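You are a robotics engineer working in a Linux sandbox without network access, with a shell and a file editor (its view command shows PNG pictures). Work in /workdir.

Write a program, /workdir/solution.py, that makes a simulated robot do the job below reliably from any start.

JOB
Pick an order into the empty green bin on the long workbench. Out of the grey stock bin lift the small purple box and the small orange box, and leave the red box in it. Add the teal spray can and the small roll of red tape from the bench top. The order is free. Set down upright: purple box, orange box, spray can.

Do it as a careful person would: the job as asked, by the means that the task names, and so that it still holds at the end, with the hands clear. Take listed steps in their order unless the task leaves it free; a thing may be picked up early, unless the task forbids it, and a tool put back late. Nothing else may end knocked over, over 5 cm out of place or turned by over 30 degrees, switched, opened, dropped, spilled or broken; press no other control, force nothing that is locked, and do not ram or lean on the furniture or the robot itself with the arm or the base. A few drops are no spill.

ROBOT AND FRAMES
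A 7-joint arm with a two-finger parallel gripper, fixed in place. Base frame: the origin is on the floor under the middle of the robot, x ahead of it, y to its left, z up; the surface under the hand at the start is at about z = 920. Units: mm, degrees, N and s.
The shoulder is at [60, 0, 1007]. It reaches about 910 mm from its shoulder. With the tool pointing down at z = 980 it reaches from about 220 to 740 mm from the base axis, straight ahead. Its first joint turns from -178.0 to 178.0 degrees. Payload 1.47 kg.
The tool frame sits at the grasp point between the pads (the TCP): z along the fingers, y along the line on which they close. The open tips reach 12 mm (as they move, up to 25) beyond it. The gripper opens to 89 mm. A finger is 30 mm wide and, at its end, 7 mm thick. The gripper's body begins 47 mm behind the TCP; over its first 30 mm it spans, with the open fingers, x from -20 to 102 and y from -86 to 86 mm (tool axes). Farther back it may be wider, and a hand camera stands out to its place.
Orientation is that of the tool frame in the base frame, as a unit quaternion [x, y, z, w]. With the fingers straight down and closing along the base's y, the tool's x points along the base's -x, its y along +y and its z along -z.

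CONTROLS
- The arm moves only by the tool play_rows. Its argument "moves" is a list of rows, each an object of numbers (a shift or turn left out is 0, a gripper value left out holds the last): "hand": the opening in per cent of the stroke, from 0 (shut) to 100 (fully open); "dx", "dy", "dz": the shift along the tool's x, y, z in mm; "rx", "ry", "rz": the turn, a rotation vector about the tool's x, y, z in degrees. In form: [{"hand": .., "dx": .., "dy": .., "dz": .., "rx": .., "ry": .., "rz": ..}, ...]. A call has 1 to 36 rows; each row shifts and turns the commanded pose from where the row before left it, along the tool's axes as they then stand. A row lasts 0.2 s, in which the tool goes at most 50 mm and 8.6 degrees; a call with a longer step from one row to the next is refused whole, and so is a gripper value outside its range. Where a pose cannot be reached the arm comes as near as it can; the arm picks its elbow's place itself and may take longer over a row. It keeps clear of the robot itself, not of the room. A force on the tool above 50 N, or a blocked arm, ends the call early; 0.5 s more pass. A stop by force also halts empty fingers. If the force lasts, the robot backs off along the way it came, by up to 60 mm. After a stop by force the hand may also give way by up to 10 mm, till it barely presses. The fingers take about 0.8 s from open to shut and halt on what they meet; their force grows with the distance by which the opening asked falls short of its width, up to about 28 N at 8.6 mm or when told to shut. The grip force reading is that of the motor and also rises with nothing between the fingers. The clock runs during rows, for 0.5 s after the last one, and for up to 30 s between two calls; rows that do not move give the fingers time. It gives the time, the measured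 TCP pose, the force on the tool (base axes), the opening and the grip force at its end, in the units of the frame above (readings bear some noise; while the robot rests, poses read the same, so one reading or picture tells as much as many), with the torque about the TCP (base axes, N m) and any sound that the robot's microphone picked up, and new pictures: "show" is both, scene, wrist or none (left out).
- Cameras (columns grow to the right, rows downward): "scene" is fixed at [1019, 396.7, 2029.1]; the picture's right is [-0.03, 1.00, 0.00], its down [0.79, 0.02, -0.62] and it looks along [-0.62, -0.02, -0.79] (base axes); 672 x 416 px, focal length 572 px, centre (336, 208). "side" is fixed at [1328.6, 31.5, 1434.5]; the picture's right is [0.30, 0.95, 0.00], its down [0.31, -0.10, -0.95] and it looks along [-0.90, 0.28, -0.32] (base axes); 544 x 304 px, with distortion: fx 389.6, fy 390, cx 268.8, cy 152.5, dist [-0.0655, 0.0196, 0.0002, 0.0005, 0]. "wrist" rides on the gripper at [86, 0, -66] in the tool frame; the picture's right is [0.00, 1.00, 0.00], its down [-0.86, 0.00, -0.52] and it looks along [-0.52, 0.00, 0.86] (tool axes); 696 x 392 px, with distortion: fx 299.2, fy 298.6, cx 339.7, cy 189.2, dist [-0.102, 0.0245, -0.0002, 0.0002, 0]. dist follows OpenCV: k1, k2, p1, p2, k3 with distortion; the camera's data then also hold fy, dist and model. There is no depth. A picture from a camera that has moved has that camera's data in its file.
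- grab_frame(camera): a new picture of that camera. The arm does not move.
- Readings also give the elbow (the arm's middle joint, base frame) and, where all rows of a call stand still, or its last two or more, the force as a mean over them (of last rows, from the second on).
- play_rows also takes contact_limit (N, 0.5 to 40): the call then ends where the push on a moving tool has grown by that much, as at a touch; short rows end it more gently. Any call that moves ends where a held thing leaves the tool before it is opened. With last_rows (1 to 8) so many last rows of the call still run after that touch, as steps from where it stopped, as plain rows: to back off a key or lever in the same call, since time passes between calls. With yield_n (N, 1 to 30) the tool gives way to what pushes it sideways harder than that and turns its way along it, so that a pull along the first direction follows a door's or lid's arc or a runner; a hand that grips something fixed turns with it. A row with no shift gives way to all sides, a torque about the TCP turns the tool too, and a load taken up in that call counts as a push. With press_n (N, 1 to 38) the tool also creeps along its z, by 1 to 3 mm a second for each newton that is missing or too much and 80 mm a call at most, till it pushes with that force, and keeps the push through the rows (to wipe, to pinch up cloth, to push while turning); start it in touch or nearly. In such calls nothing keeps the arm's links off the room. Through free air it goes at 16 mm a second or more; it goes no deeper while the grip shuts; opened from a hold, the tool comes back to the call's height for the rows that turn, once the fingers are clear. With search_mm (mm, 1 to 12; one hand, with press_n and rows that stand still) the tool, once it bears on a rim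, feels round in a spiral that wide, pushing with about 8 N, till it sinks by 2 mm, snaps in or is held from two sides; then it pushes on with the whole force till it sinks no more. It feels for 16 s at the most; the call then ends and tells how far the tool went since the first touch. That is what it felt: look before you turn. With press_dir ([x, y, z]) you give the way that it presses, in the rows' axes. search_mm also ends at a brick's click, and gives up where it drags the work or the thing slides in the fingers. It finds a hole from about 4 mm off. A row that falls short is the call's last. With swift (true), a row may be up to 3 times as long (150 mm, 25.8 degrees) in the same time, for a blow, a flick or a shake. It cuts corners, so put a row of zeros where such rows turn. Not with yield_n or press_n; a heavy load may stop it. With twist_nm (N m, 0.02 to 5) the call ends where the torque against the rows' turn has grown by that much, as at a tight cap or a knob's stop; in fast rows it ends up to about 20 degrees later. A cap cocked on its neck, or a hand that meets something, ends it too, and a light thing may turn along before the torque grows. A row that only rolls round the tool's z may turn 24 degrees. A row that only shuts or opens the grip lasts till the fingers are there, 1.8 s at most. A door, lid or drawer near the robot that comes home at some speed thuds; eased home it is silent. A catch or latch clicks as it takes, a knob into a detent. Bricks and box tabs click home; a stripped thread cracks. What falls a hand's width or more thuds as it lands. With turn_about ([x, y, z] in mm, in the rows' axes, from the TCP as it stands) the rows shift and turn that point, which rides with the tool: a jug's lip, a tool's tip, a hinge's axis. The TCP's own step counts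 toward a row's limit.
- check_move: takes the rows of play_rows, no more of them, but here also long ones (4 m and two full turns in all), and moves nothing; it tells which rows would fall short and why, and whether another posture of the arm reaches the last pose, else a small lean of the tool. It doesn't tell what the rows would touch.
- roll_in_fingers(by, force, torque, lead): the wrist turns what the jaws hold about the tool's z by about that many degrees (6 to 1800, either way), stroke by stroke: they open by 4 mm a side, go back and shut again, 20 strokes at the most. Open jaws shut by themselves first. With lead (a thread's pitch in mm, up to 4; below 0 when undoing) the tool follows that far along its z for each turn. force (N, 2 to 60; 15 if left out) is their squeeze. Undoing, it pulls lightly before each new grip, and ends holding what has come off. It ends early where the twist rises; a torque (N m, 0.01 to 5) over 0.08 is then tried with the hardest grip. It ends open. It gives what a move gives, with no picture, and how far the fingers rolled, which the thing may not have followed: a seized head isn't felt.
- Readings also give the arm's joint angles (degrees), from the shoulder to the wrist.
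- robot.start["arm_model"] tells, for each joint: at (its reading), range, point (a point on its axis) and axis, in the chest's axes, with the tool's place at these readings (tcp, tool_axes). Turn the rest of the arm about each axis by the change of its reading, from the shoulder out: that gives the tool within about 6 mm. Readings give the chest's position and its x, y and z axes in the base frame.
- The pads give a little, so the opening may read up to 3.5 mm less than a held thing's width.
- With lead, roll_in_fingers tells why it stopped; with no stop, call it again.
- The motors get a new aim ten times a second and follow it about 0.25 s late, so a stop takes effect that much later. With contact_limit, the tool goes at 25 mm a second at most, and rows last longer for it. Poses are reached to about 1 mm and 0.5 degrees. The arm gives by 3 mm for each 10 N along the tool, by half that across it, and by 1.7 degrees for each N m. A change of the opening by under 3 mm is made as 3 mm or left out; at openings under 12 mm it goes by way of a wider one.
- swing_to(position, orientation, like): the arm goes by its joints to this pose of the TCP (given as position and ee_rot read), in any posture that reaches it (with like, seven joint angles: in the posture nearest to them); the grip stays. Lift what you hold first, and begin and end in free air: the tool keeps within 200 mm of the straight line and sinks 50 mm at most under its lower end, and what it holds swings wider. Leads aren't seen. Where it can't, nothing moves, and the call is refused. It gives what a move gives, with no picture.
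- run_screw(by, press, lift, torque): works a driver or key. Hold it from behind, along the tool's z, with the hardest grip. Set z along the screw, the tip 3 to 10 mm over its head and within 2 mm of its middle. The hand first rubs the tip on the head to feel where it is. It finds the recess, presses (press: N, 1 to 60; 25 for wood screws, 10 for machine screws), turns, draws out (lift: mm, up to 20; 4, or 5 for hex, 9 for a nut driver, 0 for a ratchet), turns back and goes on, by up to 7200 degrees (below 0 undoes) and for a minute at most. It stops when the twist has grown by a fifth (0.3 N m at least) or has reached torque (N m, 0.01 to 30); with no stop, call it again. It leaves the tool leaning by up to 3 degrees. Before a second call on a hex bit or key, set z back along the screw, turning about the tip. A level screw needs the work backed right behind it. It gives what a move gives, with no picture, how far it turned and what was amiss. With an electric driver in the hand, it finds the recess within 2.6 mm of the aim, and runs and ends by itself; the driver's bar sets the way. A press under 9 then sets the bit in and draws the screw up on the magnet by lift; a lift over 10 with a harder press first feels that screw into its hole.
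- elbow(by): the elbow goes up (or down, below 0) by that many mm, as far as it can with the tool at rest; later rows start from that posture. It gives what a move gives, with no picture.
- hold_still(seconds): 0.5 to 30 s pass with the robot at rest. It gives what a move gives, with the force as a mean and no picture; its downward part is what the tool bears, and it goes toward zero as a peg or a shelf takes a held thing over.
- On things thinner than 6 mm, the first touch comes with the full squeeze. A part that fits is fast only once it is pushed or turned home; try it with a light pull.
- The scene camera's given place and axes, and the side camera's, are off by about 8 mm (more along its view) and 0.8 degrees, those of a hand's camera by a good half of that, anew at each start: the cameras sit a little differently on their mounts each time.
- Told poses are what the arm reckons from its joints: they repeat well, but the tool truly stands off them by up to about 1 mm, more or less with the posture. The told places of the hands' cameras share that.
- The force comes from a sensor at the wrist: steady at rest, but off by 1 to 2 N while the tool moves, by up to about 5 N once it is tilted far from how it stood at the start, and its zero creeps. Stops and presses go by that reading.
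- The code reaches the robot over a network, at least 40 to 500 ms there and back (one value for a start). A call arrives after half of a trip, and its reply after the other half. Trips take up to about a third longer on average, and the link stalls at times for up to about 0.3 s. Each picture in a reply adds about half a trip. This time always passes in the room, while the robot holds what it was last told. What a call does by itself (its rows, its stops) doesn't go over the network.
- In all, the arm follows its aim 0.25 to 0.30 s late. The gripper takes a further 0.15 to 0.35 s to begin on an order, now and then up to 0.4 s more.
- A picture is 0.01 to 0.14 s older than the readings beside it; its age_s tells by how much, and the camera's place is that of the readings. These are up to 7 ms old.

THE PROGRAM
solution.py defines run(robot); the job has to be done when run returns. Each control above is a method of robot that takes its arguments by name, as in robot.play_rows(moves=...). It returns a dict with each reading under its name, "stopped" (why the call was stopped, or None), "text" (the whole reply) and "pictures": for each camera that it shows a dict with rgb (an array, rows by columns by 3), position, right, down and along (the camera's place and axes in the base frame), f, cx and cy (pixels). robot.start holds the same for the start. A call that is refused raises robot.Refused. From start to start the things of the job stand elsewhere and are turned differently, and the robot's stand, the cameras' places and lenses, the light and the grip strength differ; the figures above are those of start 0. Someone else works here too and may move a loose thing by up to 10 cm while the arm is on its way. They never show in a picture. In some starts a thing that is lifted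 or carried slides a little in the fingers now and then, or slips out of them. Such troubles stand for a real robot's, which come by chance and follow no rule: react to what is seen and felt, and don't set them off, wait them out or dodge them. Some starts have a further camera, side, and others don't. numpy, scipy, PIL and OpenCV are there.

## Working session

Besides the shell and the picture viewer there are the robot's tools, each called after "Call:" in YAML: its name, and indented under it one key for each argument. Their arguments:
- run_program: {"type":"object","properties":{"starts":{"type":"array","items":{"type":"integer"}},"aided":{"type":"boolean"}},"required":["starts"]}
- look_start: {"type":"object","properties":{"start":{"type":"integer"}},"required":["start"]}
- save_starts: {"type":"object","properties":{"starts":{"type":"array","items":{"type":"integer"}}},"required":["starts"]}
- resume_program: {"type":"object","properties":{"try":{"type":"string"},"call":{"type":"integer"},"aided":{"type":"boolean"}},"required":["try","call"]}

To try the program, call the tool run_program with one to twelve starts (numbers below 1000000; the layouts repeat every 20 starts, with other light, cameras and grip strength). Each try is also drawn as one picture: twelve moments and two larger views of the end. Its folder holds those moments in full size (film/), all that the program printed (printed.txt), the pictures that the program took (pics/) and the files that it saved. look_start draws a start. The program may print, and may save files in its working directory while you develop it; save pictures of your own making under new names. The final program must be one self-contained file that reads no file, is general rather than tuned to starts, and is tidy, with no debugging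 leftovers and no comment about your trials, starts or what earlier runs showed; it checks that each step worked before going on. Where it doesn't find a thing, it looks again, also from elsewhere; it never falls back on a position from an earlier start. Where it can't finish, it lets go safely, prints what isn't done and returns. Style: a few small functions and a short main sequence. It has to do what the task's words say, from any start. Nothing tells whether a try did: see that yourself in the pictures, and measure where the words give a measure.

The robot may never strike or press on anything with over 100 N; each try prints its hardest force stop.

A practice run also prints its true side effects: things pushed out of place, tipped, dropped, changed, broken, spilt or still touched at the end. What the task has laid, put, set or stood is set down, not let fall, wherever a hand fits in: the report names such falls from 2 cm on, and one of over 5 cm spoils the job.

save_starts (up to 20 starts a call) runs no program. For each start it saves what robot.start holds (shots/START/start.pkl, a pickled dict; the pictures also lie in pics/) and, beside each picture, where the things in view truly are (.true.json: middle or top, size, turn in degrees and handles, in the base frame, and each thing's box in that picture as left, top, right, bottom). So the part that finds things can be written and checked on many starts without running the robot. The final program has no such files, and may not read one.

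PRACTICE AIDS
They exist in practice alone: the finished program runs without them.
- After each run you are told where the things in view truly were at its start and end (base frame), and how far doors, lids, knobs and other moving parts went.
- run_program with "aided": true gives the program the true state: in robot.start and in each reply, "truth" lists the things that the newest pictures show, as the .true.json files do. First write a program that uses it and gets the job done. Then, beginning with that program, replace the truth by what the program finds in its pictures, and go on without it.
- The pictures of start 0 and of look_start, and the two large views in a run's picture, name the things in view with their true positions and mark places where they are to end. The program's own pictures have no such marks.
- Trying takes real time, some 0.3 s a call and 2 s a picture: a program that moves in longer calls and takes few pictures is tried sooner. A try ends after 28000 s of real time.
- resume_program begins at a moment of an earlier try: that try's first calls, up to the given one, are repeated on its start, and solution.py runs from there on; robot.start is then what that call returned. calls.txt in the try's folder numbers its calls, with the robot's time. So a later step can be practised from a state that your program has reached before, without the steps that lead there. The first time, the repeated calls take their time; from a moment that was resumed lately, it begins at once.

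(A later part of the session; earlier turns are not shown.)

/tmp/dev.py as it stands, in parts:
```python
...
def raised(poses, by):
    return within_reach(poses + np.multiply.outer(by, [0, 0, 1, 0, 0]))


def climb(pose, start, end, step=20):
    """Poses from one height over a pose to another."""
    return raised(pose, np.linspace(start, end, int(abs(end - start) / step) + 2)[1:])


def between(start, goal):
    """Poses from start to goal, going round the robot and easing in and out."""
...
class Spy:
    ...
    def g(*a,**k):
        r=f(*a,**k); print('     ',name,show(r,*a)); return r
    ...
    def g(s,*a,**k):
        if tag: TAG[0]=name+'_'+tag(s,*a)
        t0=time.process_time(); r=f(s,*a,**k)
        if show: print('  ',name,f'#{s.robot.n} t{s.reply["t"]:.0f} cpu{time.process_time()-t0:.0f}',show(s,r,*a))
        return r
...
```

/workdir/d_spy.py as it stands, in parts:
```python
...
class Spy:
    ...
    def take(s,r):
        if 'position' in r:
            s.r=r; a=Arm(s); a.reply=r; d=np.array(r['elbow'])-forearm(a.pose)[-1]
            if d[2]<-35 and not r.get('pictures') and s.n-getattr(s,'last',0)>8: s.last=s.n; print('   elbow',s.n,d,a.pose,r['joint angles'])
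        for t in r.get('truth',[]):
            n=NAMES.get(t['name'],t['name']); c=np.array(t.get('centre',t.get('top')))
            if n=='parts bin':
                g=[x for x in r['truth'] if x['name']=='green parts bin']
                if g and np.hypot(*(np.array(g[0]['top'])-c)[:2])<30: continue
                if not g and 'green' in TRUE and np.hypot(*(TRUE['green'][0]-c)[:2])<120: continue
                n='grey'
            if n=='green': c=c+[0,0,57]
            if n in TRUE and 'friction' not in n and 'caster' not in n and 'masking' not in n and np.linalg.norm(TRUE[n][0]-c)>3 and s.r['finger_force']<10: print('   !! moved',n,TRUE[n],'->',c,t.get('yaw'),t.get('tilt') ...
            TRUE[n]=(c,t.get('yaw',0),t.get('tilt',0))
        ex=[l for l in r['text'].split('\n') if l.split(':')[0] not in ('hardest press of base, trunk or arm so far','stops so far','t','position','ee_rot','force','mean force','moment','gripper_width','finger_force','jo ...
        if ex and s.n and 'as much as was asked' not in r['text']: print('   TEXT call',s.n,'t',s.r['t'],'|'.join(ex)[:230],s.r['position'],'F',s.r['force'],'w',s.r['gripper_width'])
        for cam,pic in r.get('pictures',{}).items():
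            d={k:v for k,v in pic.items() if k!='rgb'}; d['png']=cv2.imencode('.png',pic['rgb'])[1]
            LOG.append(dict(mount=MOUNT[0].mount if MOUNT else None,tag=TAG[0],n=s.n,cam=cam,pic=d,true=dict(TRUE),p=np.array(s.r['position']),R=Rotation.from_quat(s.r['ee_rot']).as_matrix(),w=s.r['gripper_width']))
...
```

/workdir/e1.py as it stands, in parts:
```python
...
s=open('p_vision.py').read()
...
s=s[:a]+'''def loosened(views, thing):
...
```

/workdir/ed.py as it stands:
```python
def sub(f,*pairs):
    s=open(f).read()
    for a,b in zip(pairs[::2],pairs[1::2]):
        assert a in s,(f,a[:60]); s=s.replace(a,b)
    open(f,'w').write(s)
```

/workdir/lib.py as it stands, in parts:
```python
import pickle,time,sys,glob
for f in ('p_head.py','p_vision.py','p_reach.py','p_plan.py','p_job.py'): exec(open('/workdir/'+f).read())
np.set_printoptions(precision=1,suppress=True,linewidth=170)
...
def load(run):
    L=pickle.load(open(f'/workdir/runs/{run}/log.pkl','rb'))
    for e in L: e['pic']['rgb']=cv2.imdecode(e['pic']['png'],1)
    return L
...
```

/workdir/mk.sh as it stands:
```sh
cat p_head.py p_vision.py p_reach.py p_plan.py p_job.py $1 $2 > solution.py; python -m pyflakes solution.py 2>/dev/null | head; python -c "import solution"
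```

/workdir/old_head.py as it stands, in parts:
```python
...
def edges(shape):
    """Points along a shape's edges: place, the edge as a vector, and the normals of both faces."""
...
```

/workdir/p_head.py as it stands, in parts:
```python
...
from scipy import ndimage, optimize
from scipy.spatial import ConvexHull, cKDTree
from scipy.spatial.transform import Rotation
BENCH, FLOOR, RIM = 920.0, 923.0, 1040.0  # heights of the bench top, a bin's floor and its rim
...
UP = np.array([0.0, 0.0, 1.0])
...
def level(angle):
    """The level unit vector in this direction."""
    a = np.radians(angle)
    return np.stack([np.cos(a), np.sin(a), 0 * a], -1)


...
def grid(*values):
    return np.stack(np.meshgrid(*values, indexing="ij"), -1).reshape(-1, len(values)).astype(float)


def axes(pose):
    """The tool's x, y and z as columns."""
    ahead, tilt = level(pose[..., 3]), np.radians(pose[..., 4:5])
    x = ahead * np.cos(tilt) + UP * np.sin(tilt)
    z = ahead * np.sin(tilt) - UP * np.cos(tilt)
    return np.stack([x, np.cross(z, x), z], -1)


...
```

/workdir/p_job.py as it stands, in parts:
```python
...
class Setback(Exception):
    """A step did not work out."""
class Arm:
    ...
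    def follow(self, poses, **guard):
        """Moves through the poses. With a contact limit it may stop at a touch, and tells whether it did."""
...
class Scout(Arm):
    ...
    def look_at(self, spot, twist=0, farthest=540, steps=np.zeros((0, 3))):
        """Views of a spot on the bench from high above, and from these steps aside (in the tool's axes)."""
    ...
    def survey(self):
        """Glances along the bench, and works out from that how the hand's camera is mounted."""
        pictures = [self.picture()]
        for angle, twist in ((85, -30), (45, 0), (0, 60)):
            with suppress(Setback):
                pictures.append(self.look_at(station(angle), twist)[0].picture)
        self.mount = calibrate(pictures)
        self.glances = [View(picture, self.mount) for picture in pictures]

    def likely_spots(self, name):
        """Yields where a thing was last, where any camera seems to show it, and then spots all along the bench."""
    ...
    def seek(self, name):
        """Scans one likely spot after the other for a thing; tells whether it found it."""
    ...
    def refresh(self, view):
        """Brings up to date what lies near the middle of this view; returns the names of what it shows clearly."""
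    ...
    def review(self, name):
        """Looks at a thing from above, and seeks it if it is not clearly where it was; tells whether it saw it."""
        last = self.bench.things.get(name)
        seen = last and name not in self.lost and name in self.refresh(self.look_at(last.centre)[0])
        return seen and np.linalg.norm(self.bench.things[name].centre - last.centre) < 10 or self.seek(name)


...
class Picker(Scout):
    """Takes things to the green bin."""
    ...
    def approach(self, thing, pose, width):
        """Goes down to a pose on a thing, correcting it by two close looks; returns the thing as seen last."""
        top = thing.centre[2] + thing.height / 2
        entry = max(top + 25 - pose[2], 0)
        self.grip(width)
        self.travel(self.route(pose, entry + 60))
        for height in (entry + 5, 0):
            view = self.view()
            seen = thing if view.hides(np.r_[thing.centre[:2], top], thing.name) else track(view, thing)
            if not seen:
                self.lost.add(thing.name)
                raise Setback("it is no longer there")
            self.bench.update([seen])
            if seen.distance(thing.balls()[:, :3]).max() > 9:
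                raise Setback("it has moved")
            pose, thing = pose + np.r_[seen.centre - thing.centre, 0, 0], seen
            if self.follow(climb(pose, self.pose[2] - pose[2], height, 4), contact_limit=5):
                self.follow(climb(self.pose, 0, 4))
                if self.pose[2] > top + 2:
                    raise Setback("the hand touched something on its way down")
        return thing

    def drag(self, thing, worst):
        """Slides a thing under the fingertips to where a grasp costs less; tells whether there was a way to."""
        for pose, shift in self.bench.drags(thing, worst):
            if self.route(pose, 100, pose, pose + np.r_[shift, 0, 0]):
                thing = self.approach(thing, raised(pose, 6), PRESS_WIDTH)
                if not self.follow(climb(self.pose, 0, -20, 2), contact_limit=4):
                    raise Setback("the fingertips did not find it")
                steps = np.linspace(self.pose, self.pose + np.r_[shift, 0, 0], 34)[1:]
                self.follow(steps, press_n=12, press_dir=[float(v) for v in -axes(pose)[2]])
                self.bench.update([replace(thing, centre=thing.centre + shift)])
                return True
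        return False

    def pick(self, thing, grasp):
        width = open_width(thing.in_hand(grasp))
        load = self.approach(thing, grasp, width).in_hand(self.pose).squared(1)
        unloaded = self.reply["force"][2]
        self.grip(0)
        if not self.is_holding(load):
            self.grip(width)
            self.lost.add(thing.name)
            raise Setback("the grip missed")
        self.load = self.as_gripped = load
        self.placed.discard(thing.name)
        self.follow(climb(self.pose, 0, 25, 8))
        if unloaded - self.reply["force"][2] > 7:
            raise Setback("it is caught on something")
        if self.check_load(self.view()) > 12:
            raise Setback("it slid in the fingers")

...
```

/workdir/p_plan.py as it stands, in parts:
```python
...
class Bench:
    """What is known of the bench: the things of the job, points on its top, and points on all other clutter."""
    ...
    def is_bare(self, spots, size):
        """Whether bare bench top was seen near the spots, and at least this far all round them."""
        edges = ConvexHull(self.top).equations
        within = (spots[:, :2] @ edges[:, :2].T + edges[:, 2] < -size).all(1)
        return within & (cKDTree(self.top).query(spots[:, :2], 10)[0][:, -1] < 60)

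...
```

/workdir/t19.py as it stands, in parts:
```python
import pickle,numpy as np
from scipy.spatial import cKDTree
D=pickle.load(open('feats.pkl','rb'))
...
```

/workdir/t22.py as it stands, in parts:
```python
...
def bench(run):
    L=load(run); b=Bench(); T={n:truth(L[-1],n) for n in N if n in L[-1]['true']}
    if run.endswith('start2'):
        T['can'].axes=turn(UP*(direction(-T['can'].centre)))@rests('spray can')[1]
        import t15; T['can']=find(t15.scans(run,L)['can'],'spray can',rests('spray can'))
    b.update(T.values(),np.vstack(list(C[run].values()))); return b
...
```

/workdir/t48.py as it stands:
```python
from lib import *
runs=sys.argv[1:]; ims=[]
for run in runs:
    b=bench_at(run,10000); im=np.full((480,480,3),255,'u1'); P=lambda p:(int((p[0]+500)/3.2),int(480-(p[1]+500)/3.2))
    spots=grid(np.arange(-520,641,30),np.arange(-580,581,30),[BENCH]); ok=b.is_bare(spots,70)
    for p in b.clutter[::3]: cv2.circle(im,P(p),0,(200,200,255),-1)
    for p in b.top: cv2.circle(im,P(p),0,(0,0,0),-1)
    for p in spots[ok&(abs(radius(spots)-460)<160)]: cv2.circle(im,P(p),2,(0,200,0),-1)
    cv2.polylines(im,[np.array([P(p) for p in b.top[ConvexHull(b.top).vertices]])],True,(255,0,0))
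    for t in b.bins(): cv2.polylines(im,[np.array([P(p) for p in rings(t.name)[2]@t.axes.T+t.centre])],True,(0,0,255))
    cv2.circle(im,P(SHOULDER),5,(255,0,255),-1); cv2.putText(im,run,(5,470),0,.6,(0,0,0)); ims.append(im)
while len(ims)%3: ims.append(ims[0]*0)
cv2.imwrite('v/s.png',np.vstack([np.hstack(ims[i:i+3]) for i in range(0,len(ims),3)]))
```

View /workdir/v/s.png

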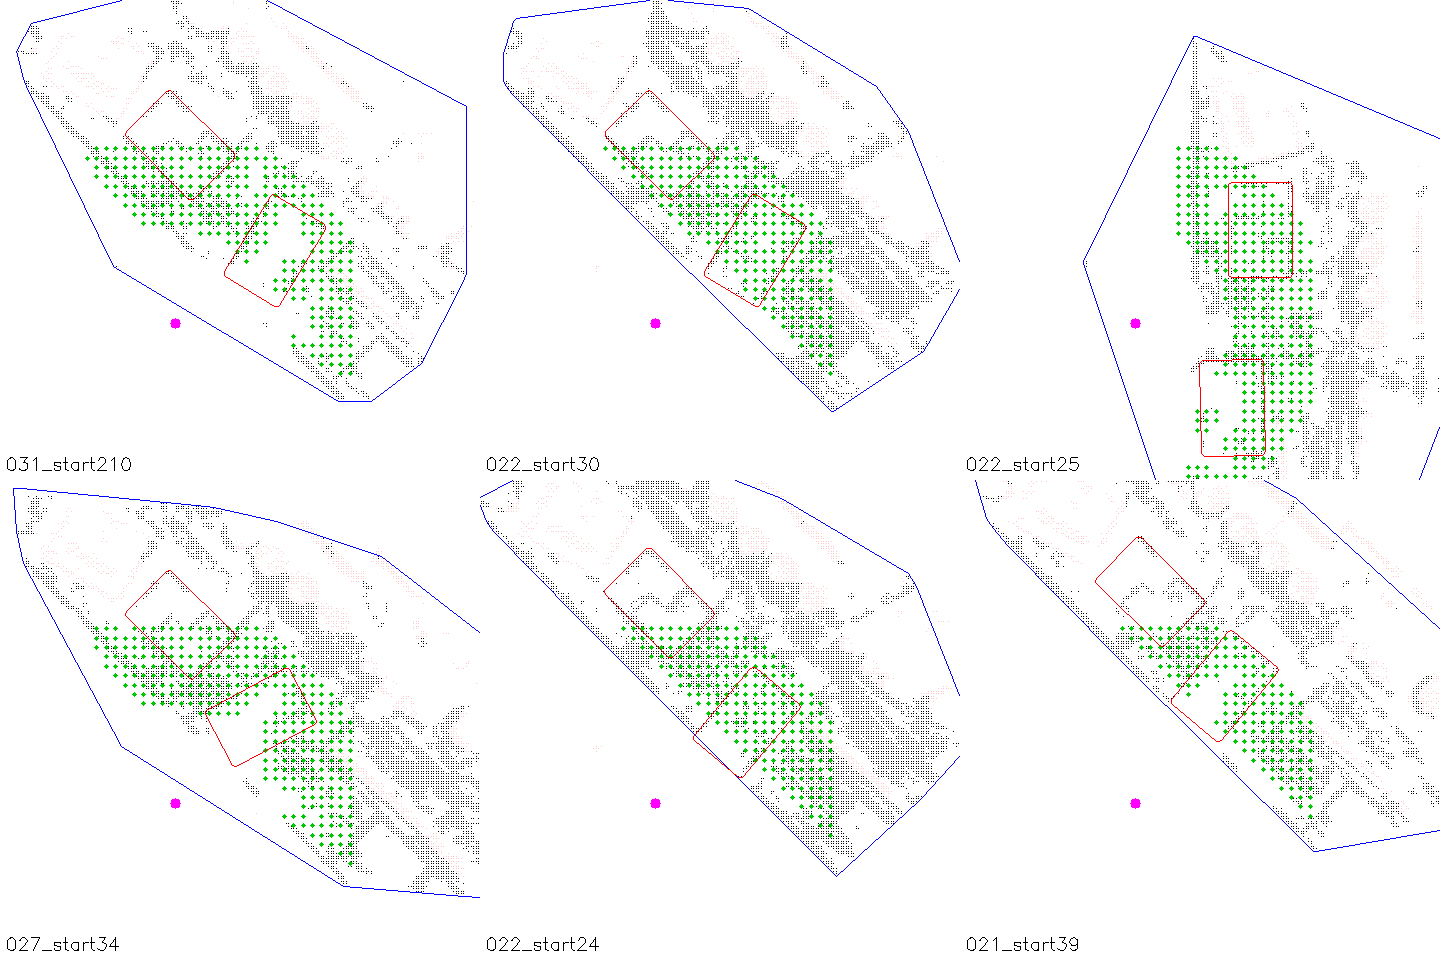

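```bash
cd /workdir; export OMP_NUM_THREADS=1; python - <<'E'
from ed import sub
sub('p_head.py','import ConvexHull, cKDTree','import cKDTree')
sub('p_plan.py',
"""        edges = ConvexHull(self.top).equations
        within = (spots[:, :2] @ edges[:, :2].T + edges[:, 2] < -size).all(1)
""","""        ways = level(np.arange(0, 360, 2))[:, :2].T
        within = (spots[:, :2] @ ways + size < np.percentile(self.top @ ways, 98.5, axis=0)).all(1)
""")
sub('p_job.py',
"""        seen = last and name not in self.lost and name in self.refresh(self.look_at(last.centre)[0])
        return seen and np.linalg.norm(self.bench.things[name].centre - last.centre) < 10 or self.seek(name)
""","""        with suppress(Setback):
            seen = last and name not in self.lost and name in self.refresh(self.look_at(last.centre)[0])
            if seen and np.linalg.norm(self.bench.things[name].centre - last.centre) < 10:
                return True
        return self.seek(name)
""")
sub('t48.py',"    cv2.polylines(im,[np.array([P(p) for p in b.top[ConvexHull(b.top).vertices]])],True,(255,0,0))\n","")
E
python t48.py 031_start210 022_start30 022_start25 027_start34 022_start24 021_start39
cat > t49.py <<'E'
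from lib import *
for d in sorted(glob.glob('runs/*/bench.pkl')):
    run=d.split('/')[1]; B=pickle.load(open(d,'rb'))
    if not B: continue
    b=Bench(); b.top=B[0]['top'].astype(float); g=B[0]['things'].get('grey bin')
    if g is None: continue
    spots=grid(np.arange(-520,641,10),np.arange(-580,581,10),[BENCH]); ok=b.is_bare(spots,70)
    u=g['axes'][:,0]*np.sign(g['axes'][:,0]@g['centre']*[1,1,0])[0] if 0 else g['axes'][:,0]*np.sign(g['axes'][:2,0]@g['centre'][:2])
    t=(b.top-g['centre'][:2])@u[:2]; h,e=np.histogram(t,np.arange(-700,0,8)); edge=e[np.flatnonzero(h>40)[0]]
    print(run,len(b.top),'edge',edge,'strays',(t<edge-30).sum(),'nearest spot to edge',round(((spots[ok]-g['centre'])@u).min()-edge))
E
python t49.py
```

```text
021_start21 5967 edge -220 strays 6 nearest spot to edge 78
021_start22 5338 edge -220 strays 0 nearest spot to edge 69
021_start23 4657 edge -220 strays 4 nearest spot to edge 77
021_start26 5829 edge -220 strays 0 nearest spot to edge 78
021_start39 5433 edge -220 strays 0 nearest spot to edge 79
021_start43 4888 edge -220 strays 5 nearest spot to edge 77
022_start20 8174 edge -220 strays 0 nearest spot to edge 77
022_start24 8182 edge -220 strays 0 nearest spot to edge 79
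022_start25 5657 edge -220 strays 11 nearest spot to edge 78
022_start27 7039 edge -220 strays 0 nearest spot to edge 76
022_start28 12711 edge -220 strays 0 nearest spot to edge 84
022_start29 8399 edge -220 strays 0 nearest spot to edge 76
022_start30 8741 edge -220 strays 0 nearest spot to edge 81
022_start31 7762 edge -220 strays 12 nearest spot to edge 76
022_start32 5216 edge -220 strays 0 nearest spot to edge 77
022_start46 10061 edge -220 strays 0 nearest spot to edge 82
025_start23 4574 edge -164 strays 0 nearest spot to edge 83
026_start22 9937 edge -220 strays 0 nearest spot to edge 70
027_start33 8165 edge -220 strays 0 nearest spot to edge 76
027_start34 9016 edge -220 strays 2 nearest spot to edge 78
027_start47 5415 edge -220 strays 0 nearest spot to edge 76
030_start201 6609 edge -228 strays 7 nearest spot to edge 83
030_start203 8900 edge -220 strays 11 nearest spot to edge 77
030_start207 15101 edge -220 strays 0 nearest spot to edge 86
031_start201 6649 edge -220 strays 12 nearest spot to edge 75
031_start210 5067 edge -220 strays 7 nearest spot to edge 74
032_start22 2954 edge -220 strays 0 nearest spot to edge 70
```

View /workdir/v/s.png

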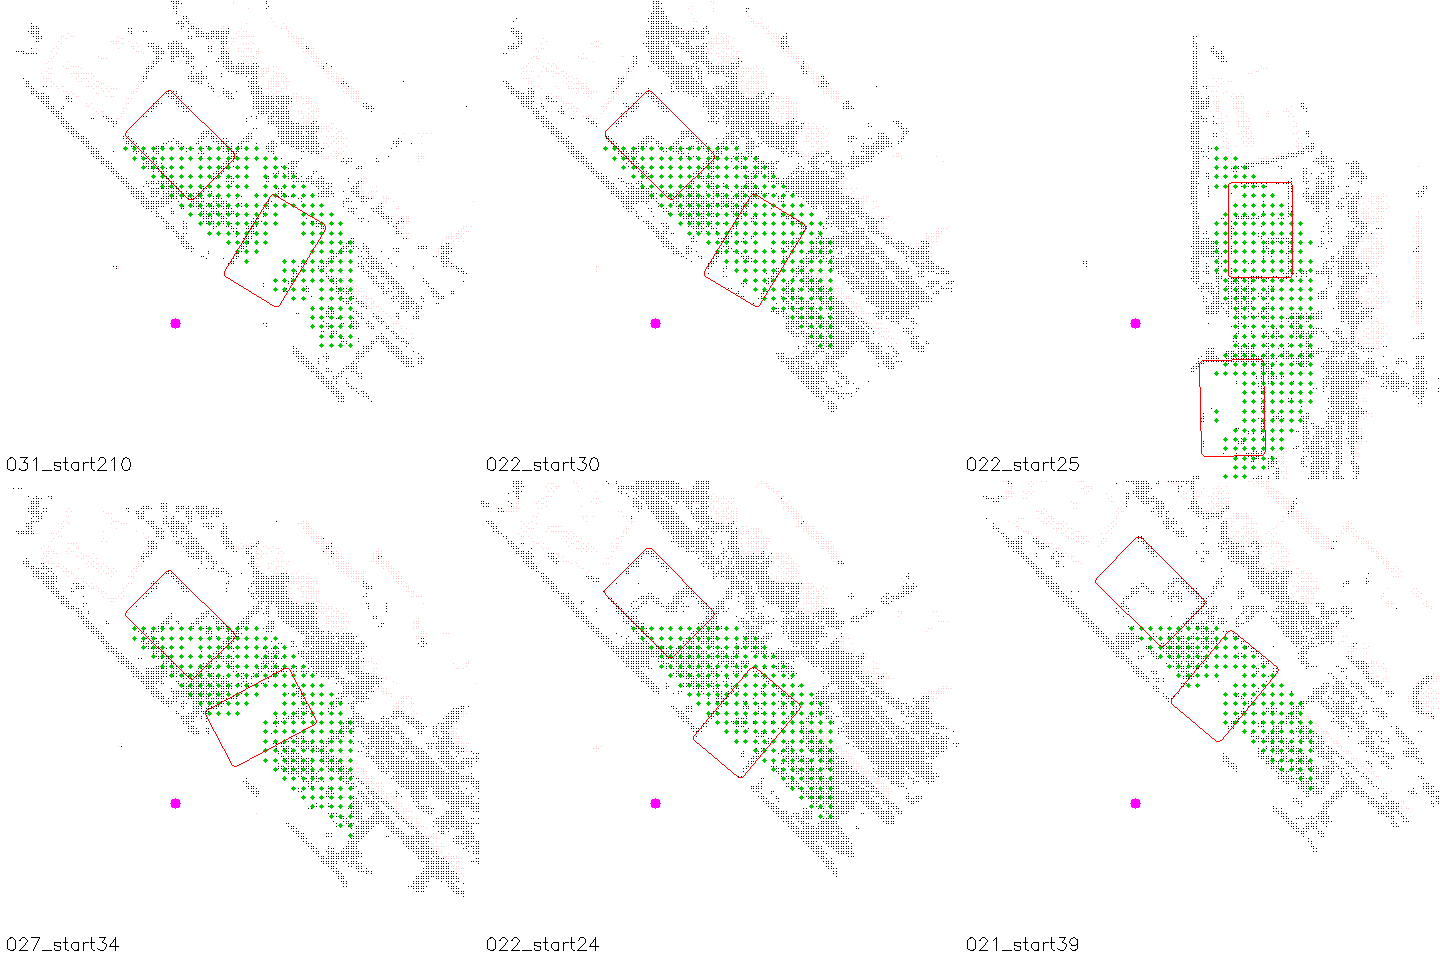

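```bash
cd /workdir; cat > d_exp5.py <<'E'


# dev only: tape and purple box were set down before
_isdone=Picker.is_done
def _is_done(s,name):
    if name in('tape','purple box'): s.placed.add(name)
    return _isdone(s,name)
Picker.is_done=_is_done
E
sh mk.sh d_exp5.py d_spy.py
```

```text
(no output)
```

Call:
resume_program:
  try: "033_start230"
  call: 158
  aided: true

```text
start 230: the program ran to its end; ended at 986 s after 429 calls; force stops 0; side effects: wall anchors box tipped; picture: runs/034_start230/film.png
truly, at the start (base frame, mm): rivets box middle [99.0, 495.0, 965.0], turned -135.0 degrees; green parts bin top [381.0, 234.0, 923.0], turned 149.0 degrees; wall anchors box middle [0.0, 594.0, 965.0], turned -135.0 degrees; starting fluid spray can middle [466.0, 489.0, 1020.0], turned -24.0 degrees; electrical tape roll middle [-4.0, 420.0, 929.0], turned 139.0 degrees; parts bin middle [381.0, 234.0, 980.0], turned 149.0 degrees; parts bin middle [78.0, 573.0, 980.0], turned -135.0 degrees; roofing nails box middle [113.0, 608.0, 965.0], turned -135.0 degrees; duct tape roll middle [352.0, 706.0, 1211.0], turned -45.0 degrees
truly, at the end (base frame, mm): rivets box middle [384.0, 315.0, 965.0], turned 149.0 degrees; green parts bin top [381.0, 234.0, 923.0], turned 149.0 degrees; wall anchors box middle [520.0, 3.0, 950.0], turned 3.0 degrees; starting fluid spray can middle [421.0, 208.0, 1023.0], turned -46.0 degrees; electrical tape roll middle [358.0, 248.0, 932.0], turned -35.0 degrees; parts bin middle [381.0, 234.0, 980.0], turned 149.0 degrees
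truly, parts that move: first caster wheel turns from 0 (shut) to 360 (open) degrees: -0 at the start, -0 to -0 on the way, -0 at the end
ts way down
orange box: the hand touched something on its way down
orange box: the hand touched something on its way down
orange box: the hand touched something on its way down
orange box: the hand touched something on its way down
orange box: the hand touched something on its way down
orange box: it slipped out of the hand
orange box: the hand touched something on its way down
orange box: the hand touched something on its way down
Not done: the orange box has not been set down in the green bin.
```

```bash
cd /workdir; sh mk.sh; for d in runs/034*; do echo == $d; grep -v "track [gpct]" $d/out.txt | cut -c1-200; done
```

```text
== runs/034_start230
   survey #14 t287 cpu1 [-4.5  5.8  4.2  0.1  0.3  0.1]
      recognise green s0.83 up[0.0, 0.0, 1.0] err [-0.1  1.1  0. ] dyaw -0.0
      recognise grey bin None
      recognise red s0.78 up[0.0, 0.0, 1.0] err [-3.5  0.5 -2.5] dyaw 3.2
      recognise purple s0.80 up[0.0, 0.0, 1.0] err [-0.1  1.3 -2.5] dyaw 0.2
      recognise orange box None
      recognise can s0.58 up[0.0, 0.0, 1.0] err [-2.1  0.5  0. ]
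      recognise tape s0.87 up[0.0, 0.0, 1.0] err [-0.5  1.5 -2.5]
   scan #26 t300 cpu11 green bin [381.2 235.  980. ] True
      recognise grey s0.85 up[0.0, 0.0, 1.0] err [-1.1 -0.1  0. ] dyaw 0.3
      recognise red s0.78 up[0.0, 0.0, 1.0] err [-2.  -0.5 -2.5] dyaw 0.4
      recognise orange s0.68 up[0.0, 1.0, 0.0] err [-2.2  0.5 -3. ] tilt 90
      recognise can s0.78 up[0.0, 0.0, 1.0] err [-1.6 -0.1  0. ]
   scan #38 t326 cpu8 red box [116.8 608.9 962.5] True
      recognise can s0.78 up[0.0, 0.0, 1.0] err [-1.8 -0.3  0. ]
   scan #50 t346 cpu5 spray can [ 464.4  488.8 1020. ] True
      track red s0.83 up[0.0, 0.0, 1.0] err [-1.4 -0.8 -2.5] dyaw 0.2
      track orange s0.72 up[-0.0, 1.0, -0.0] err [-0.6 -0.1 -3. ] tilt 90
   choose_grasp #63 t362 cpu2 orange box [ 20.2 603.3 978.  151.2  35. ] r605 roll57 cost 46.6 depth 5
      track orange s0.47 up[-0.0, 1.0, -0.0] err [-1.8 -2.4  0. ] tilt 90
      track orange s0.39 up[-0.0, 1.0, -0.0] err [-0.2  2.7  0. ] tilt 90
   !! moved orange (array([  5., 612., 953.]), 149.0, 90) -> [ 16. 637. 953.] 148.0 90 t 388.9 tcp [14.7, 650.6, 1008.7]
   drag #75 t389 cpu1 True [  14.7  650.6 1008.7  100.    10.3]
      track red s0.81 up[0.0, 0.0, 1.0] err [-1.7 -1.   0.5] dyaw -0.1
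      track orange s0.73 up[-0.0, 1.0, -0.0] err [-0.5 -0.5  0. ] tilt 90
   choose_grasp #81 t396 cpu3 orange box [ 15.5 636.5 948.  150.1   0. ] r638 roll56 cost 12.6 depth 35
      track orange s0.52 up[-0.0, 1.0, -0.0] err [-3.5 -2.4  0. ] tilt 90
      track orange s0.53 up[-0.0, 1.0, -0.0] err [-2.7 -2.8  0. ] tilt 90
orange box: the hand touched something on its way down
      track red s0.81 up[0.0, 0.0, 1.0] err [-2.2 -1.3  0.5] dyaw -0.5
      track orange s0.73 up[-0.0, 1.0, -0.0] err [-0.5 -0.6  0. ] tilt 90
   choose_grasp #97 t425 cpu3 orange box [ 14.5 635.4 948.  150.2   0. ] r637 roll56 cost 12.6 depth 35
      track orange s0.54 up[-0.0, 1.0, -0.0] err [-3.1 -2.5  0. ] tilt 90
      track orange s0.52 up[-0.0, 1.0, -0.0] err [-2.  -3.2  0. ] tilt 90
orange box: the hand touched something on its way down
      track red s0.82 up[0.0, 0.0, 1.0] err [-1.4 -0.3  0.5] dyaw 0.4
      track orange s0.73 up[-0.0, 1.0, -0.0] err [-0.8 -0.6  0. ] tilt 90
   choose_grasp #113 t453 cpu3 orange box [ 14.2 633.4 948.  151.5   0. ] r635 roll57 cost 12.6 depth 35
      track orange s0.54 up[-0.0, 1.0, -0.0] err [-3.2 -2.5  0. ] tilt 90
      track orange s0.52 up[-0.0, 1.0, -0.0] err [-2.7 -2.9  0. ] tilt 90
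orange box: the hand touched something on its way down
      track red s0.82 up[0.0, 0.0, 1.0] err [-1.6 -0.6  0.5] dyaw -0.2
      track orange s0.73 up[-0.0, 1.0, -0.0] err [-0.3 -1.   0. ] tilt 90
   choose_grasp #129 t481 cpu3 orange box [ 13.7 632.  948.  151.7   0. ] r634 roll58 cost 12.6 depth 35
      track orange s0.54 up[-0.0, 1.0, -0.0] err [-2.1 -3.5 -0. ] tilt 90
      track orange s0.49 up[-0.0, 1.0, -0.0] err [-2.3 -3.3 -0. ] tilt 90
   check_load #141 t505 cpu0 drop 0 [-0.  -0.7 -6.1] orange s0.49 up[-0.0, 1.0, 0.0] err [ 1.1 -1.5 -1.7] tilt 90
   pick #141 t505 cpu0 w 85.4 F [0.7, 0.1, -4.4] joints [63.6, 42.8, 51.0, 68.9, -31.9, 82.2, -41.1]
   carry from z972 at z1197 to z1104 rows [12, 28, 5]
   check_load #146 t517 cpu0 drop 10.0 [-0.1 -0.7  3.9] orange s0.49 up[0.0, 1.0, 0.0] err [ 0.6 -0.5 -0.9] tilt 90
   set_down #151 t530 cpu0 True [530.1 -10.7 953.9   0.    0.3] r470 roll1 dz 1.7 uv [ 253.9 -134.9]
      track orange s0.85 up[-0.0, 1.0, 0.0] err [ 0.5  0.5 -0. ] tilt 90
   choose_grasp #158 t538 cpu4 orange box [530.5 -10.5 957.    1.5 -35. ] r471 roll3 cost 22.7 depth 23
      track orange s0.58 up[-0.0, 1.0, 0.0] err [ 3.   1.2 -0. ] tilt 90
      track orange s0.46 up[-0.0, 1.0, 0.0] err [ 4.1  3.2 -0. ] tilt 90
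orange box: the hand touched something on its way down
      track orange s0.84 up[-0.0, 1.0, 0.0] err [ 0.6  0.6 -0. ] tilt 90
   choose_grasp #174 t565 cpu4 orange box [530.6  -9.4 957.    2.  -35. ] r471 roll3 cost 22.7 depth 23
      track orange s0.58 up[-0.0, 1.0, 0.0] err [ 3.1  1.7 -0. ] tilt 90
      track orange s0.47 up[-0.0, 1.0, 0.0] err [ 4.2  3.4 -0. ] tilt 90
orange box: the hand touched something on its way down
      track orange s0.84 up[-0.0, 1.0, 0.0] err [ 0.3  0.7 -0. ] tilt 90
   choose_grasp #191 t594 cpu4 orange box [530.3  -8.3 957.    1.6 -35. ] r470 roll3 cost 22.7 depth 23
      track orange s0.59 up[-0.0, 1.0, 0.0] err [ 3.1  1.5 -0. ] tilt 90
      track orange s0.47 up[-0.0, 1.0, 0.0] err [ 3.7  4.  -0. ] tilt 90
orange box: the hand touched something on its way down
      track orange s0.84 up[-0.0, 1.0, 0.0] err [-0.2  0.4 -0. ] tilt 90
   choose_grasp #208 t622 cpu4 orange box [529.8  -7.6 957.    2.2 -35. ] r470 roll3 cost 22.7 depth 23
      track orange s0.59 up[-0.0, 1.0, 0.0] err [ 2.4  1.4 -0. ] tilt 90
      track orange s0.46 up[-0.0, 1.0, 0.0] err [ 3.1  2.6 -0. ] tilt 90
orange box: the hand touched something on its way down
   choose_grasp #224 t652 cpu0 spray can [ 463.7  488.1 1085.    50.4   10. ] r633 roll0 cost 3.8 depth 35
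   check_load #236 t672 cpu0 drop 2.0 [-10.6   0.3  65.2] can s0.58 up[0.0, -0.0, 1.0] err [ 0.8 -0.7  2.4] tilt 1
   pick #236 t672 cpu0 w 63.6 F [0.0, 0.8, -3.7] joints [27.8, 31.0, 37.9, 59.5, -20.4, 85.0, 9.0]
   carry from z1109 at z1259 to z1249 rows [8, 8, 1]
   check_load #241 t678 cpu0 drop 6.0 [-11.2   0.3  69.1] can s0.58 up[-0.0, 0.0, 1.0] err [ 1.8 -0.6  0.9] tilt 1
   set_down #246 t692 cpu0 True [ 422.3  210.1 1093.    29.     9.9] r419 roll-1 dz -0.1 uv [47.4 -0.5]
      track orange s0.84 up[-0.0, 1.0, 0.0] err [ 0.   0.9 -0. ] tilt 90
   choose_grasp #262 t706 cpu4 orange box [530.   -7.1 957.    2.4 -35. ] r470 roll3 cost 22.7 depth 23
      track orange s0.59 up[-0.0, 1.0, 0.0] err [ 3.   1.9 -0. ] tilt 90
      track orange s0.47 up[-0.0, 1.0, 0.0] err [ 3.4  4.4 -0. ] tilt 90
orange box: the hand touched something on its way down
      track orange s0.85 up[-0.0, 1.0, 0.0] err [-0.4  0.5 -0. ] tilt 90
   choose_grasp #279 t734 cpu4 orange box [529.6  -5.5 957.    2.2 -35. ] r470 roll3 cost 22.7 depth 23
      track orange s0.58 up[-0.0, 1.0, 0.0] err [ 1.5  1.5 -0. ] tilt 90
      track orange s0.47 up[-0.0, 1.0, 0.0] err [ 3.5  3.3 -0. ] tilt 90
orange box: the hand touched something on its way down
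      track orange s0.83 up[-0.0, 1.0, 0.0] err [-0.   1.1 -0. ] tilt 90
   choose_grasp #296 t762 cpu4 orange box [530.   -4.9 957.    2.1 -35. ] r470 roll3 cost 22.7 depth 23
      track orange s0.60 up[-0.0, 1.0, 0.0] err [ 2.6  2.2 -0. ] tilt 90
      track orange s0.47 up[-0.0, 1.0, 0.0] err [ 3.1  4.  -0. ] tilt 90
orange box: the hand touched something on its way down
      track orange s0.84 up[-0.0, 1.0, 0.0] err [ 0.5  0.8 -0. ] tilt 90
   choose_grasp #313 t790 cpu4 orange box [529.5  -4.2 957.    2.3 -35. ] r470 roll3 cost 22.7 depth 23
      track orange s0.58 up[-0.0, 1.0, 0.0] err [ 3.7  1.9 -0. ] tilt 90
      track orange s0.46 up[-0.0, 1.0, 0.0] err [ 4.5  4.1 -0. ] tilt 90
orange box: the hand touched something on its way down
      track orange s0.83 up[-0.0, 1.0, 0.0] err [ 0.4  0.8 -0. ] tilt 90
   choose_grasp #330 t819 cpu4 orange box [529.4  -3.2 957.    3.1 -35. ] r469 roll3 cost 22.7 depth 23
      track orange s0.59 up[-0.0, 1.0, 0.0] err [ 3.5  1.9 -0. ] tilt 90
      track orange s0.46 up[-0.0, 1.0, 0.0] err [ 4.   3.7 -0. ] tilt 90
orange box: the hand touched something on its way down
      track orange s0.85 up[-0.0, 1.0, 0.0] err [ 0.6  0.3 -0. ] tilt 90
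   choose_grasp #347 t847 cpu4 orange box [529.6  -2.7 957.    3.4 -35. ] r470 roll4 cost 22.7 depth 23
      track orange s0.59 up[-0.0, 1.0, 0.0] err [ 2.9  1.6 -0. ] tilt 90
      track orange s0.47 up[-0.0, 1.0, 0.0] err [ 4.   3.6 -0. ] tilt 90
orange box: the hand touched something on its way down
      track orange s0.85 up[-0.0, 1.0, 0.0] err [-0.3  0.5 -0. ] tilt 90
   choose_grasp #364 t876 cpu5 orange box [529.7  -1.5 957.    3.  -35. ] r470 roll3 cost 22.7 depth 23
      track orange s0.59 up[-0.0, 1.0, 0.0] err [ 1.9  1.8 -0. ] tilt 90
      track orange s0.46 up[-0.0, 1.0, 0.0] err [ 2.8  2.9 -0. ] tilt 90
   check_load #376 t901 cpu0 drop 0.0 [ 4.1 -0.2  5.6] orange s0.46 up[-0.0, 1.0, -0.0] err [ 3.  -0.3 -2.6] tilt 90
   pick #376 t901 cpu0 w 85.0 F [0.2, 0.8, -4.3] joints [-7.8, 33.1, 12.7, 69.9, -5.8, 113.0, 1.7]
   carry from z981 at z1106 to z1125 rows [7, 15, 1]
   !! moved orange (array([529.,   0., 974.]), 2.0, 90) -> [520.   2. 950.] 3.0 90 t 904.2 tcp [522.8, 1.1, 1107.0]
   TEXT call 378 t 904.2 heard: thud|stopped in row 8: the held thing left the tool; the commanded pose is now the measured one [522.8, 1.1, 1107.0] F [-0.6, 0.4, -0.1] w 71.8
   let_go #379 t906 cpu0 [ 522.7    1.3 1106.6    2.8  -35.3]
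orange box: it slipped out of the hand
      recognise orange s0.84 up[0.0, 1.0, 0.0] err [0.5 0.6 0. ] tilt 90
   scan #392 t920 cpu7 orange box [522.9   1.3 950. ] True
   choose_grasp #394 t920 cpu4 orange box [520.5   2.6 957.    4.8 -35. ] r460 roll5 cost 22.8 depth 23
      track orange s0.56 up[-0.0, 1.0, -0.0] err [3.2 2.  0. ] tilt 90
      track orange s0.46 up[-0.0, 1.0, -0.0] err [3.9 3.6 0. ] tilt 90
orange box: the hand touched something on its way down
      track orange s0.83 up[-0.0, 1.0, -0.0] err [0.4 0.4 0. ] tilt 90
   choose_grasp #411 t955 cpu5 orange box [520.4   3.4 957.    5.2 -35. ] r460 roll5 cost 22.8 depth 23
      track orange s0.59 up[-0.0, 1.0, -0.0] err [2.8 2.  0. ] tilt 90
      track orange s0.48 up[-0.0, 1.0, -0.0] err [4.2 4.5 0. ] tilt 90
orange box: the hand touched something on its way down
Not done: the orange box has not been set down in the green bin.
cpu 117
```

```bash
cd /workdir; python - <<'E'
from ed import sub
sub('p_job.py',
'''            pose, thing = pose + np.r_[seen.centre - thing.centre, 0, 0], seen
            if self.follow(climb(pose, self.pose[2] - pose[2], height, 4), contact_limit=5):
                self.follow(climb(self.pose, 0, 4))
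                if self.pose[2] > top + 2:
                    raise Setback("the hand touched something on its way down")
        return thing
''','''            pose, thing = pose + np.r_[seen.centre - thing.centre, 0, 0], seen
            self.lower(pose, height, top)
        return thing

    def lower(self, pose, height, top):
        """Lowers the hand to a height over the pose. Where a finger lands on a thing's top, it steps that way."""
        closing = axes(pose)[:, 1]
        for _ in range(4):
            untouched = np.array(self.reply["moment"])
            if not self.follow(climb(pose, self.pose[2] - pose[2], height, 4), contact_limit=5):
                return
            step = np.r_[2.5 * closing, 0, 0] * np.sign((self.reply["moment"] - untouched) @ np.cross(closing, UP))
            self.follow(climb(self.pose, 0, 4))
            if self.pose[2] < top + 2:
                return
            self.follow(between(self.pose, raised(self.pose + step, 2)))
            pose = pose + step
        raise Setback("the hand touched something on its way down")
''')
sub('d_spy.py',"'F',s.r['force'],'w'","'F',s.r['force'],'M',s.r['moment'],'w'", "if ex and s.n and 'as much as was asked' not in r['text']","if ex and s.n and ('as much as was asked' not in r['text'] or TAG[0].startswith('approach'))")
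E
sh mk.sh d_exp5.py d_spy.py
```

```text
(no output)
```

Call:
resume_program:
  try: "033_start230"
  call: 158
  aided: true

```text
start 230: the program ran to its end; ended at 740 s after 283 calls; force stops 0; side effects: none; picture: runs/035_start230/film.png
truly, at the start (base frame, mm): rivets box middle [99.0, 495.0, 965.0], turned -135.0 degrees; green parts bin top [381.0, 234.0, 923.0], turned 149.0 degrees; wall anchors box middle [0.0, 594.0, 965.0], turned -135.0 degrees; starting fluid spray can middle [466.0, 489.0, 1020.0], turned -24.0 degrees; electrical tape roll middle [-4.0, 420.0, 929.0], turned 139.0 degrees; parts bin middle [381.0, 234.0, 980.0], turned 149.0 degrees; parts bin middle [78.0, 573.0, 980.0], turned -135.0 degrees; roofing nails box middle [113.0, 608.0, 965.0], turned -135.0 degrees; duct tape roll middle [352.0, 706.0, 1211.0], turned -45.0 degrees
truly, at the end (base frame, mm): rivets box middle [384.0, 315.0, 965.0], turned 149.0 degrees; green parts bin top [381.0, 234.0, 923.0], turned 149.0 degrees; wall anchors box middle [333.0, 161.0, 965.0], turned -120.0 degrees; starting fluid spray can middle [421.0, 209.0, 1023.0], turned -45.0 degrees; electrical tape roll middle [358.0, 248.0, 932.0], turned -35.0 degrees; parts bin middle [381.0, 234.0, 980.0], turned 149.0 degrees
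truly, parts that move: first caster wheel turns from 0 (shut) to 360 (open) degrees: -0 at the start, -0 to -0 on the way, -0 at the end; second caster wheel turns from 0 (shut) to 360 (open) degrees: 0 at the start, 0 to 0 on the way, 0 at the end
orange box: it slipped out of the hand
orange box: it slipped out of the hand
```

```bash
cd /workdir; sh mk.sh; for d in runs/035*; do echo == $d; grep -v "track [gpctr]\|recognise" $d/out.txt | sed 's/stopped in row.*measured one//' | cut -c1-200; done
```

```text
== runs/035_start230
   survey #14 t287 cpu1 [-4.7  5.4  5.   0.1  0.4  0. ]
   scan #25 t300 cpu11 green bin [381.7 235.5 980. ] True
   scan #37 t325 cpu6 red box [118.  607.8 962.5] True
   scan #49 t343 cpu5 spray can [ 463.4  489.8 1020. ] True
      track orange s0.71 up[0.0, 1.0, -0.0] err [-0.4  0.2 -3. ] tilt 90
   choose_grasp #62 t359 cpu2 orange box [ 20.4 603.5 978.  151.2  35. ] r605 roll57 cost 45.0 depth 5
      track orange s0.48 up[0.0, 1.0, -0.0] err [-2.4 -1.5  0. ] tilt 90
      track orange s0.37 up[0.0, 1.0, -0.0] err [-2.4 -1.6  0. ] tilt 90
   TEXT call 73 t 378.5 stopped in row 7: the force on the tool changed by as much as was asked; the commanded pose now lies on the row's line, as far along as the tool got [-0.2, 620.3, 1009.1] F [0.
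   !! moved orange (array([  5., 612., 953.]), 149.0, 90) -> [ 16. 637. 953.] 148.0 90 t 386.0 tcp [13.2, 647.2, 1008.7]
   !! moved grey (array([ 83., 573., 980.]), -134.0, 0) -> [ 84. 577. 980.] -135.0 0 t 386.0 tcp [13.2, 647.2, 1008.7]
   !! moved red (array([120., 608., 965.]), -134.0, 0) -> [121. 612. 965.] -134.0 0 t 386.0 tcp [13.2, 647.2, 1008.7]
   drag #74 t386 cpu1 True [  13.2  647.2 1008.7  100.2   10.4]
      track orange s0.73 up[0.0, 1.0, -0.0] err [-0.5  0.1  0. ] tilt 90
   choose_grasp #80 t393 cpu3 orange box [ 15.5 637.1 948.  149.7   0. ] r639 roll56 cost 12.6 depth 35
      track orange s0.55 up[0.0, 1.0, -0.0] err [-2.8 -2.1  0. ] tilt 90
      track orange s0.52 up[0.0, 1.0, -0.0] err [-3.3 -1.9  0. ] tilt 90
   TEXT call 89 t 412.4 stopped in row 9: the force on the tool changed by as much as was asked; the commanded pose now lies on the row's line, as far along as the tool got [13.0, 635.8, 990.1] F [0.3
   check_load #95 t422 cpu0 drop 0 [ 0.5 -3.2 -4.2] orange s0.52 up[0.0, 1.0, 0.0] err [ 1.9 -4.3 -0.2] tilt 90
   pick #95 t422 cpu0 w 85.4 F [0.4, 0.1, -4.6] joints [65.0, 44.4, 50.7, 65.7, -33.3, 83.5, -39.2]
   carry from z973 at z1198 to z1106 rows [12, 28, 5]
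   !! moved orange (array([  23.,  547., 1202.]), 148.0, 90) -> [533.  18. 950.] 7.0 90 t 432.6 tcp [529.4, -12.1, 1194.7]
   TEXT call 98 t 432.6 heard: thud| [529.4, -12.1, 1194.7] F [0.1, 0.3, -0.5] M [-0.05, 0.05, 0.0] w 34.7
   let_go #99 t435 cpu0 [ 529.5  -12.  1194.7    0.3   -0.3]
orange box: it slipped out of the hand
   scan #112 t447 cpu7 orange box [529.9  -8.9 950. ] True
   choose_grasp #114 t447 cpu4 orange box [533.3  18.3 957.    9.3 -35. ] r474 roll7 cost 22.8 depth 23
      track orange s0.55 up[0.0, 1.0, -0.0] err [2.5 2.7 0. ] tilt 90
      track orange s0.51 up[0.0, 1.0, -0.0] err [2.5 5.5 0. ] tilt 90
   TEXT call 123 t 471.9 stopped in row 6: the force on the tool changed by as much as was asked; the commanded pose now lies on the row's line, as far along as the tool got [535.3, 24.1, 997.5] F [-0
   check_load #129 t481 cpu0 drop 0.0 [ 3.8 -2.4  6.6] orange s0.51 up[-0.0, 1.0, -0.0] err [ 3.1 -2.8 -3. ] tilt 90
   pick #129 t481 cpu0 w 85.4 F [0.2, 0.3, -4.3] joints [-5.1, 33.5, 14.2, 69.2, -8.5, 112.9, -1.1]
   carry from z982 at z1107 to z1126 rows [7, 14, 1]
   !! moved orange (array([532.,  20., 974.]), 8.0, 90) -> [529.  21. 950.] 10.0 90 t 484.2 tcp [524.9, 20.5, 1108.0]
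   TEXT call 131 t 484.2 heard: thud| [524.9, 20.5, 1108.0] F [0.5, 0.0, -0.2] M [-0.04, 0.1, 0.02] w 44.1
   let_go #132 t486 cpu0 [ 524.9   20.8 1107.8    9.4  -34.8]
orange box: it slipped out of the hand
   scan #145 t500 cpu6 orange box [523.9  22.7 950. ] True
   choose_grasp #147 t500 cpu4 orange box [529.1  21.5 957.   12.  -35. ] r470 roll9 cost 22.9 depth 23
      track orange s0.54 up[0.0, 1.0, -0.0] err [2.6 2.8 0. ] tilt 90
      track orange s0.49 up[0.0, 1.0, -0.0] err [2.3 4.2 0. ] tilt 90
   TEXT call 156 t 524.3 stopped in row 6: the force on the tool changed by as much as was asked; the commanded pose now lies on the row's line, as far along as the tool got [531.5, 23.8, 995.7] F [0.
   TEXT call 159 t 530.0 stopped in row 13: the force on the tool changed by as much as was asked; the commanded pose now lies on the row's line, as far along as the tool got [532.1, 22.6, 960.5] F [0
   check_load #163 t535 cpu0 drop 0.0 [ 7.7 -2.4 11.3] orange s0.49 up[0.0, 1.0, -0.0] err [ 2.7 -3.2 -2.7] tilt 90
   pick #163 t535 cpu0 w 86.2 F [0.3, 0.4, -4.6] joints [-3.2, 31.3, 12.1, 71.1, -8.5, 112.2, -4.0]
   carry from z989 at z1114 to z1125 rows [7, 14, 1]
   check_load #168 t543 cpu0 drop 4.0 [ 4.4 -2.4 13.5] orange s0.49 up[1.0, -0.0, -0.0] err [ 0.1 -2.3 -4. ] tilt 90
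   set_down #173 t556 cpu0 True [576.3 -72.4 968.9   0.   56. ] r521 roll8 dz 2.8 uv [ 325.2 -164.6]
      track orange s0.83 up[1.0, 0.0, 0.0] err [0.9 0.9 0. ] tilt 90
   choose_grasp #180 t563 cpu12 orange box [594.9 -71.1 981.  -89.6 -20. ] r540 roll-82 cost 10.5 depth 29
      track orange s0.67 up[1.0, 0.0, 0.0] err [ 0.5 -0.2  0. ] tilt 90
      track orange s0.84 up[1.0, 0.0, 0.0] err [ 0.6 -0.1  0. ] tilt 90
   check_load #192 t597 cpu0 drop 0.0 [ 4.6 -0.  15.6] orange s0.84 up[1.0, 0.0, 0.0] err [ 0.9 -0.  -0.4] tilt 90
   pick #192 t597 cpu0 w 60.1 F [0.0, 0.6, -4.3] joints [-26.8, 16.4, 12.9, 91.1, 15.6, 78.4, 71.9]
   carry from z1006 at z1106 to z1123 rows [6, 18, 1]
   check_load #197 t605 cpu0 drop 0.0 [ 4.6 -0.  15.6] orange s0.84 up[-0.01, -0.0, 1.0] err [-0.5  0.3 -3.7] dyaw 0.3
   set_down #202 t618 cpu0 True [ 576.  -121.9  963.4  330.    70.5] r530 roll-17 dz 3.7 uv [ 350.3 -207.2]
      track orange s0.85 up[-0.0, 0.0, 1.0] err [-1.4  0.8 -2.5] tilt 3
   choose_grasp #208 t626 cpu2 orange box [ 591.6 -129.2  970.   -30.     0. ] r547 roll-16 cost 2.7 depth 35
      track orange s0.82 up[-0.0, 0.0, 1.0] err [ 0.2 -0.9 -2.5] tilt 3
      track orange s0.71 up[-0.0, 0.0, 1.0] err [-1.4 -0.4 -2.5] tilt 3
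   check_load #220 t648 cpu0 drop 0.0 [-0.4  0.3  6.2] orange s0.71 up[-0.0, 0.0, 1.0] err [-0.7  0.6  2.1] tilt 3
   pick #220 t648 cpu0 w 61.6 F [0.1, 0.3, -4.6] joints [4.4, 14.9, -20.8, 94.8, 5.5, 71.3, 12.9]
   carry from z994 at z1144 to z1132 rows [8, 15, 1]
   check_load #225 t656 cpu0 drop 0.0 [-0.4  0.3  6.2] orange s0.71 up[0.01, -0.0, 1.0] err [-0.4 -0.5  1.8] tilt 3
   set_down #230 t670 cpu0 True [331.8 160.5 971.7  59.1   0. ] r316 roll28 dz 0.4 uv [ -4.3 -90.6]
      track orange s0.81 up[-0.0, 0.0, 1.0] err [-0.4  1.8  0.5] dyaw -0.6
   choose_grasp #240 t682 cpu0 spray can [ 463.7  488.  1085.    50.4    5. ] r633 roll0 cost 3.8 depth 35
   check_load #252 t702 cpu0 drop 2.0 [-5.9 -0.1 66.8] can s0.65 up[0.0, 0.01, 1.0] err [ 2.  -1.1  3. ] tilt 1
   pick #252 t702 cpu0 w 64.0 F [0.2, 0.7, -3.8] joints [42.2, 38.8, 19.7, 40.7, -13.1, 97.3, 4.5]
   carry from z1109 at z1259 to z1250 rows [8, 7, 1]
   check_load #257 t708 cpu0 drop 6.0 [-6.3 -0.1 70.8] can s0.65 up[0.0, -0.0, 1.0] err [ 3.3 -1.  -0.3]
      track orange box None
   set_down #262 t722 cpu0 True [ 423.2  211.3 1094.1   29.1    5. ] r420 roll-1 dz 0.7 uv [48.1  0.1]
      track orange s0.83 up[-0.0, 0.0, 1.0] err [0.1 1.4 0.5] dyaw 0.1
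      track orange s0.83 up[-0.0, 0.0, 1.0] err [-1.   2.5  0.5] dyaw -0.2
      track orange s0.79 up[-0.0, 0.0, 1.0] err [-1.2  1.3  0.5] dyaw -0.0
      track orange s0.82 up[-0.0, 0.0, 1.0] err [-0.2  2.1  0.5] dyaw -0.6
      track orange s0.84 up[-0.0, 0.0, 1.0] err [-0.1  1.4  0.5] dyaw -0.6
cpu 76
```

```bash
cd /workdir; python - <<'E'
from ed import sub
sub('p_job.py',"""        self.load = self.as_gripped = load
""","""        self.load = self.as_gripped = replace(load, centre=load.centre * [1, 0, 1])
""")
E
sh mk.sh; cp solution.py sol_036.py; awk 'length>120' solution.py
```

```text
(no output)
```

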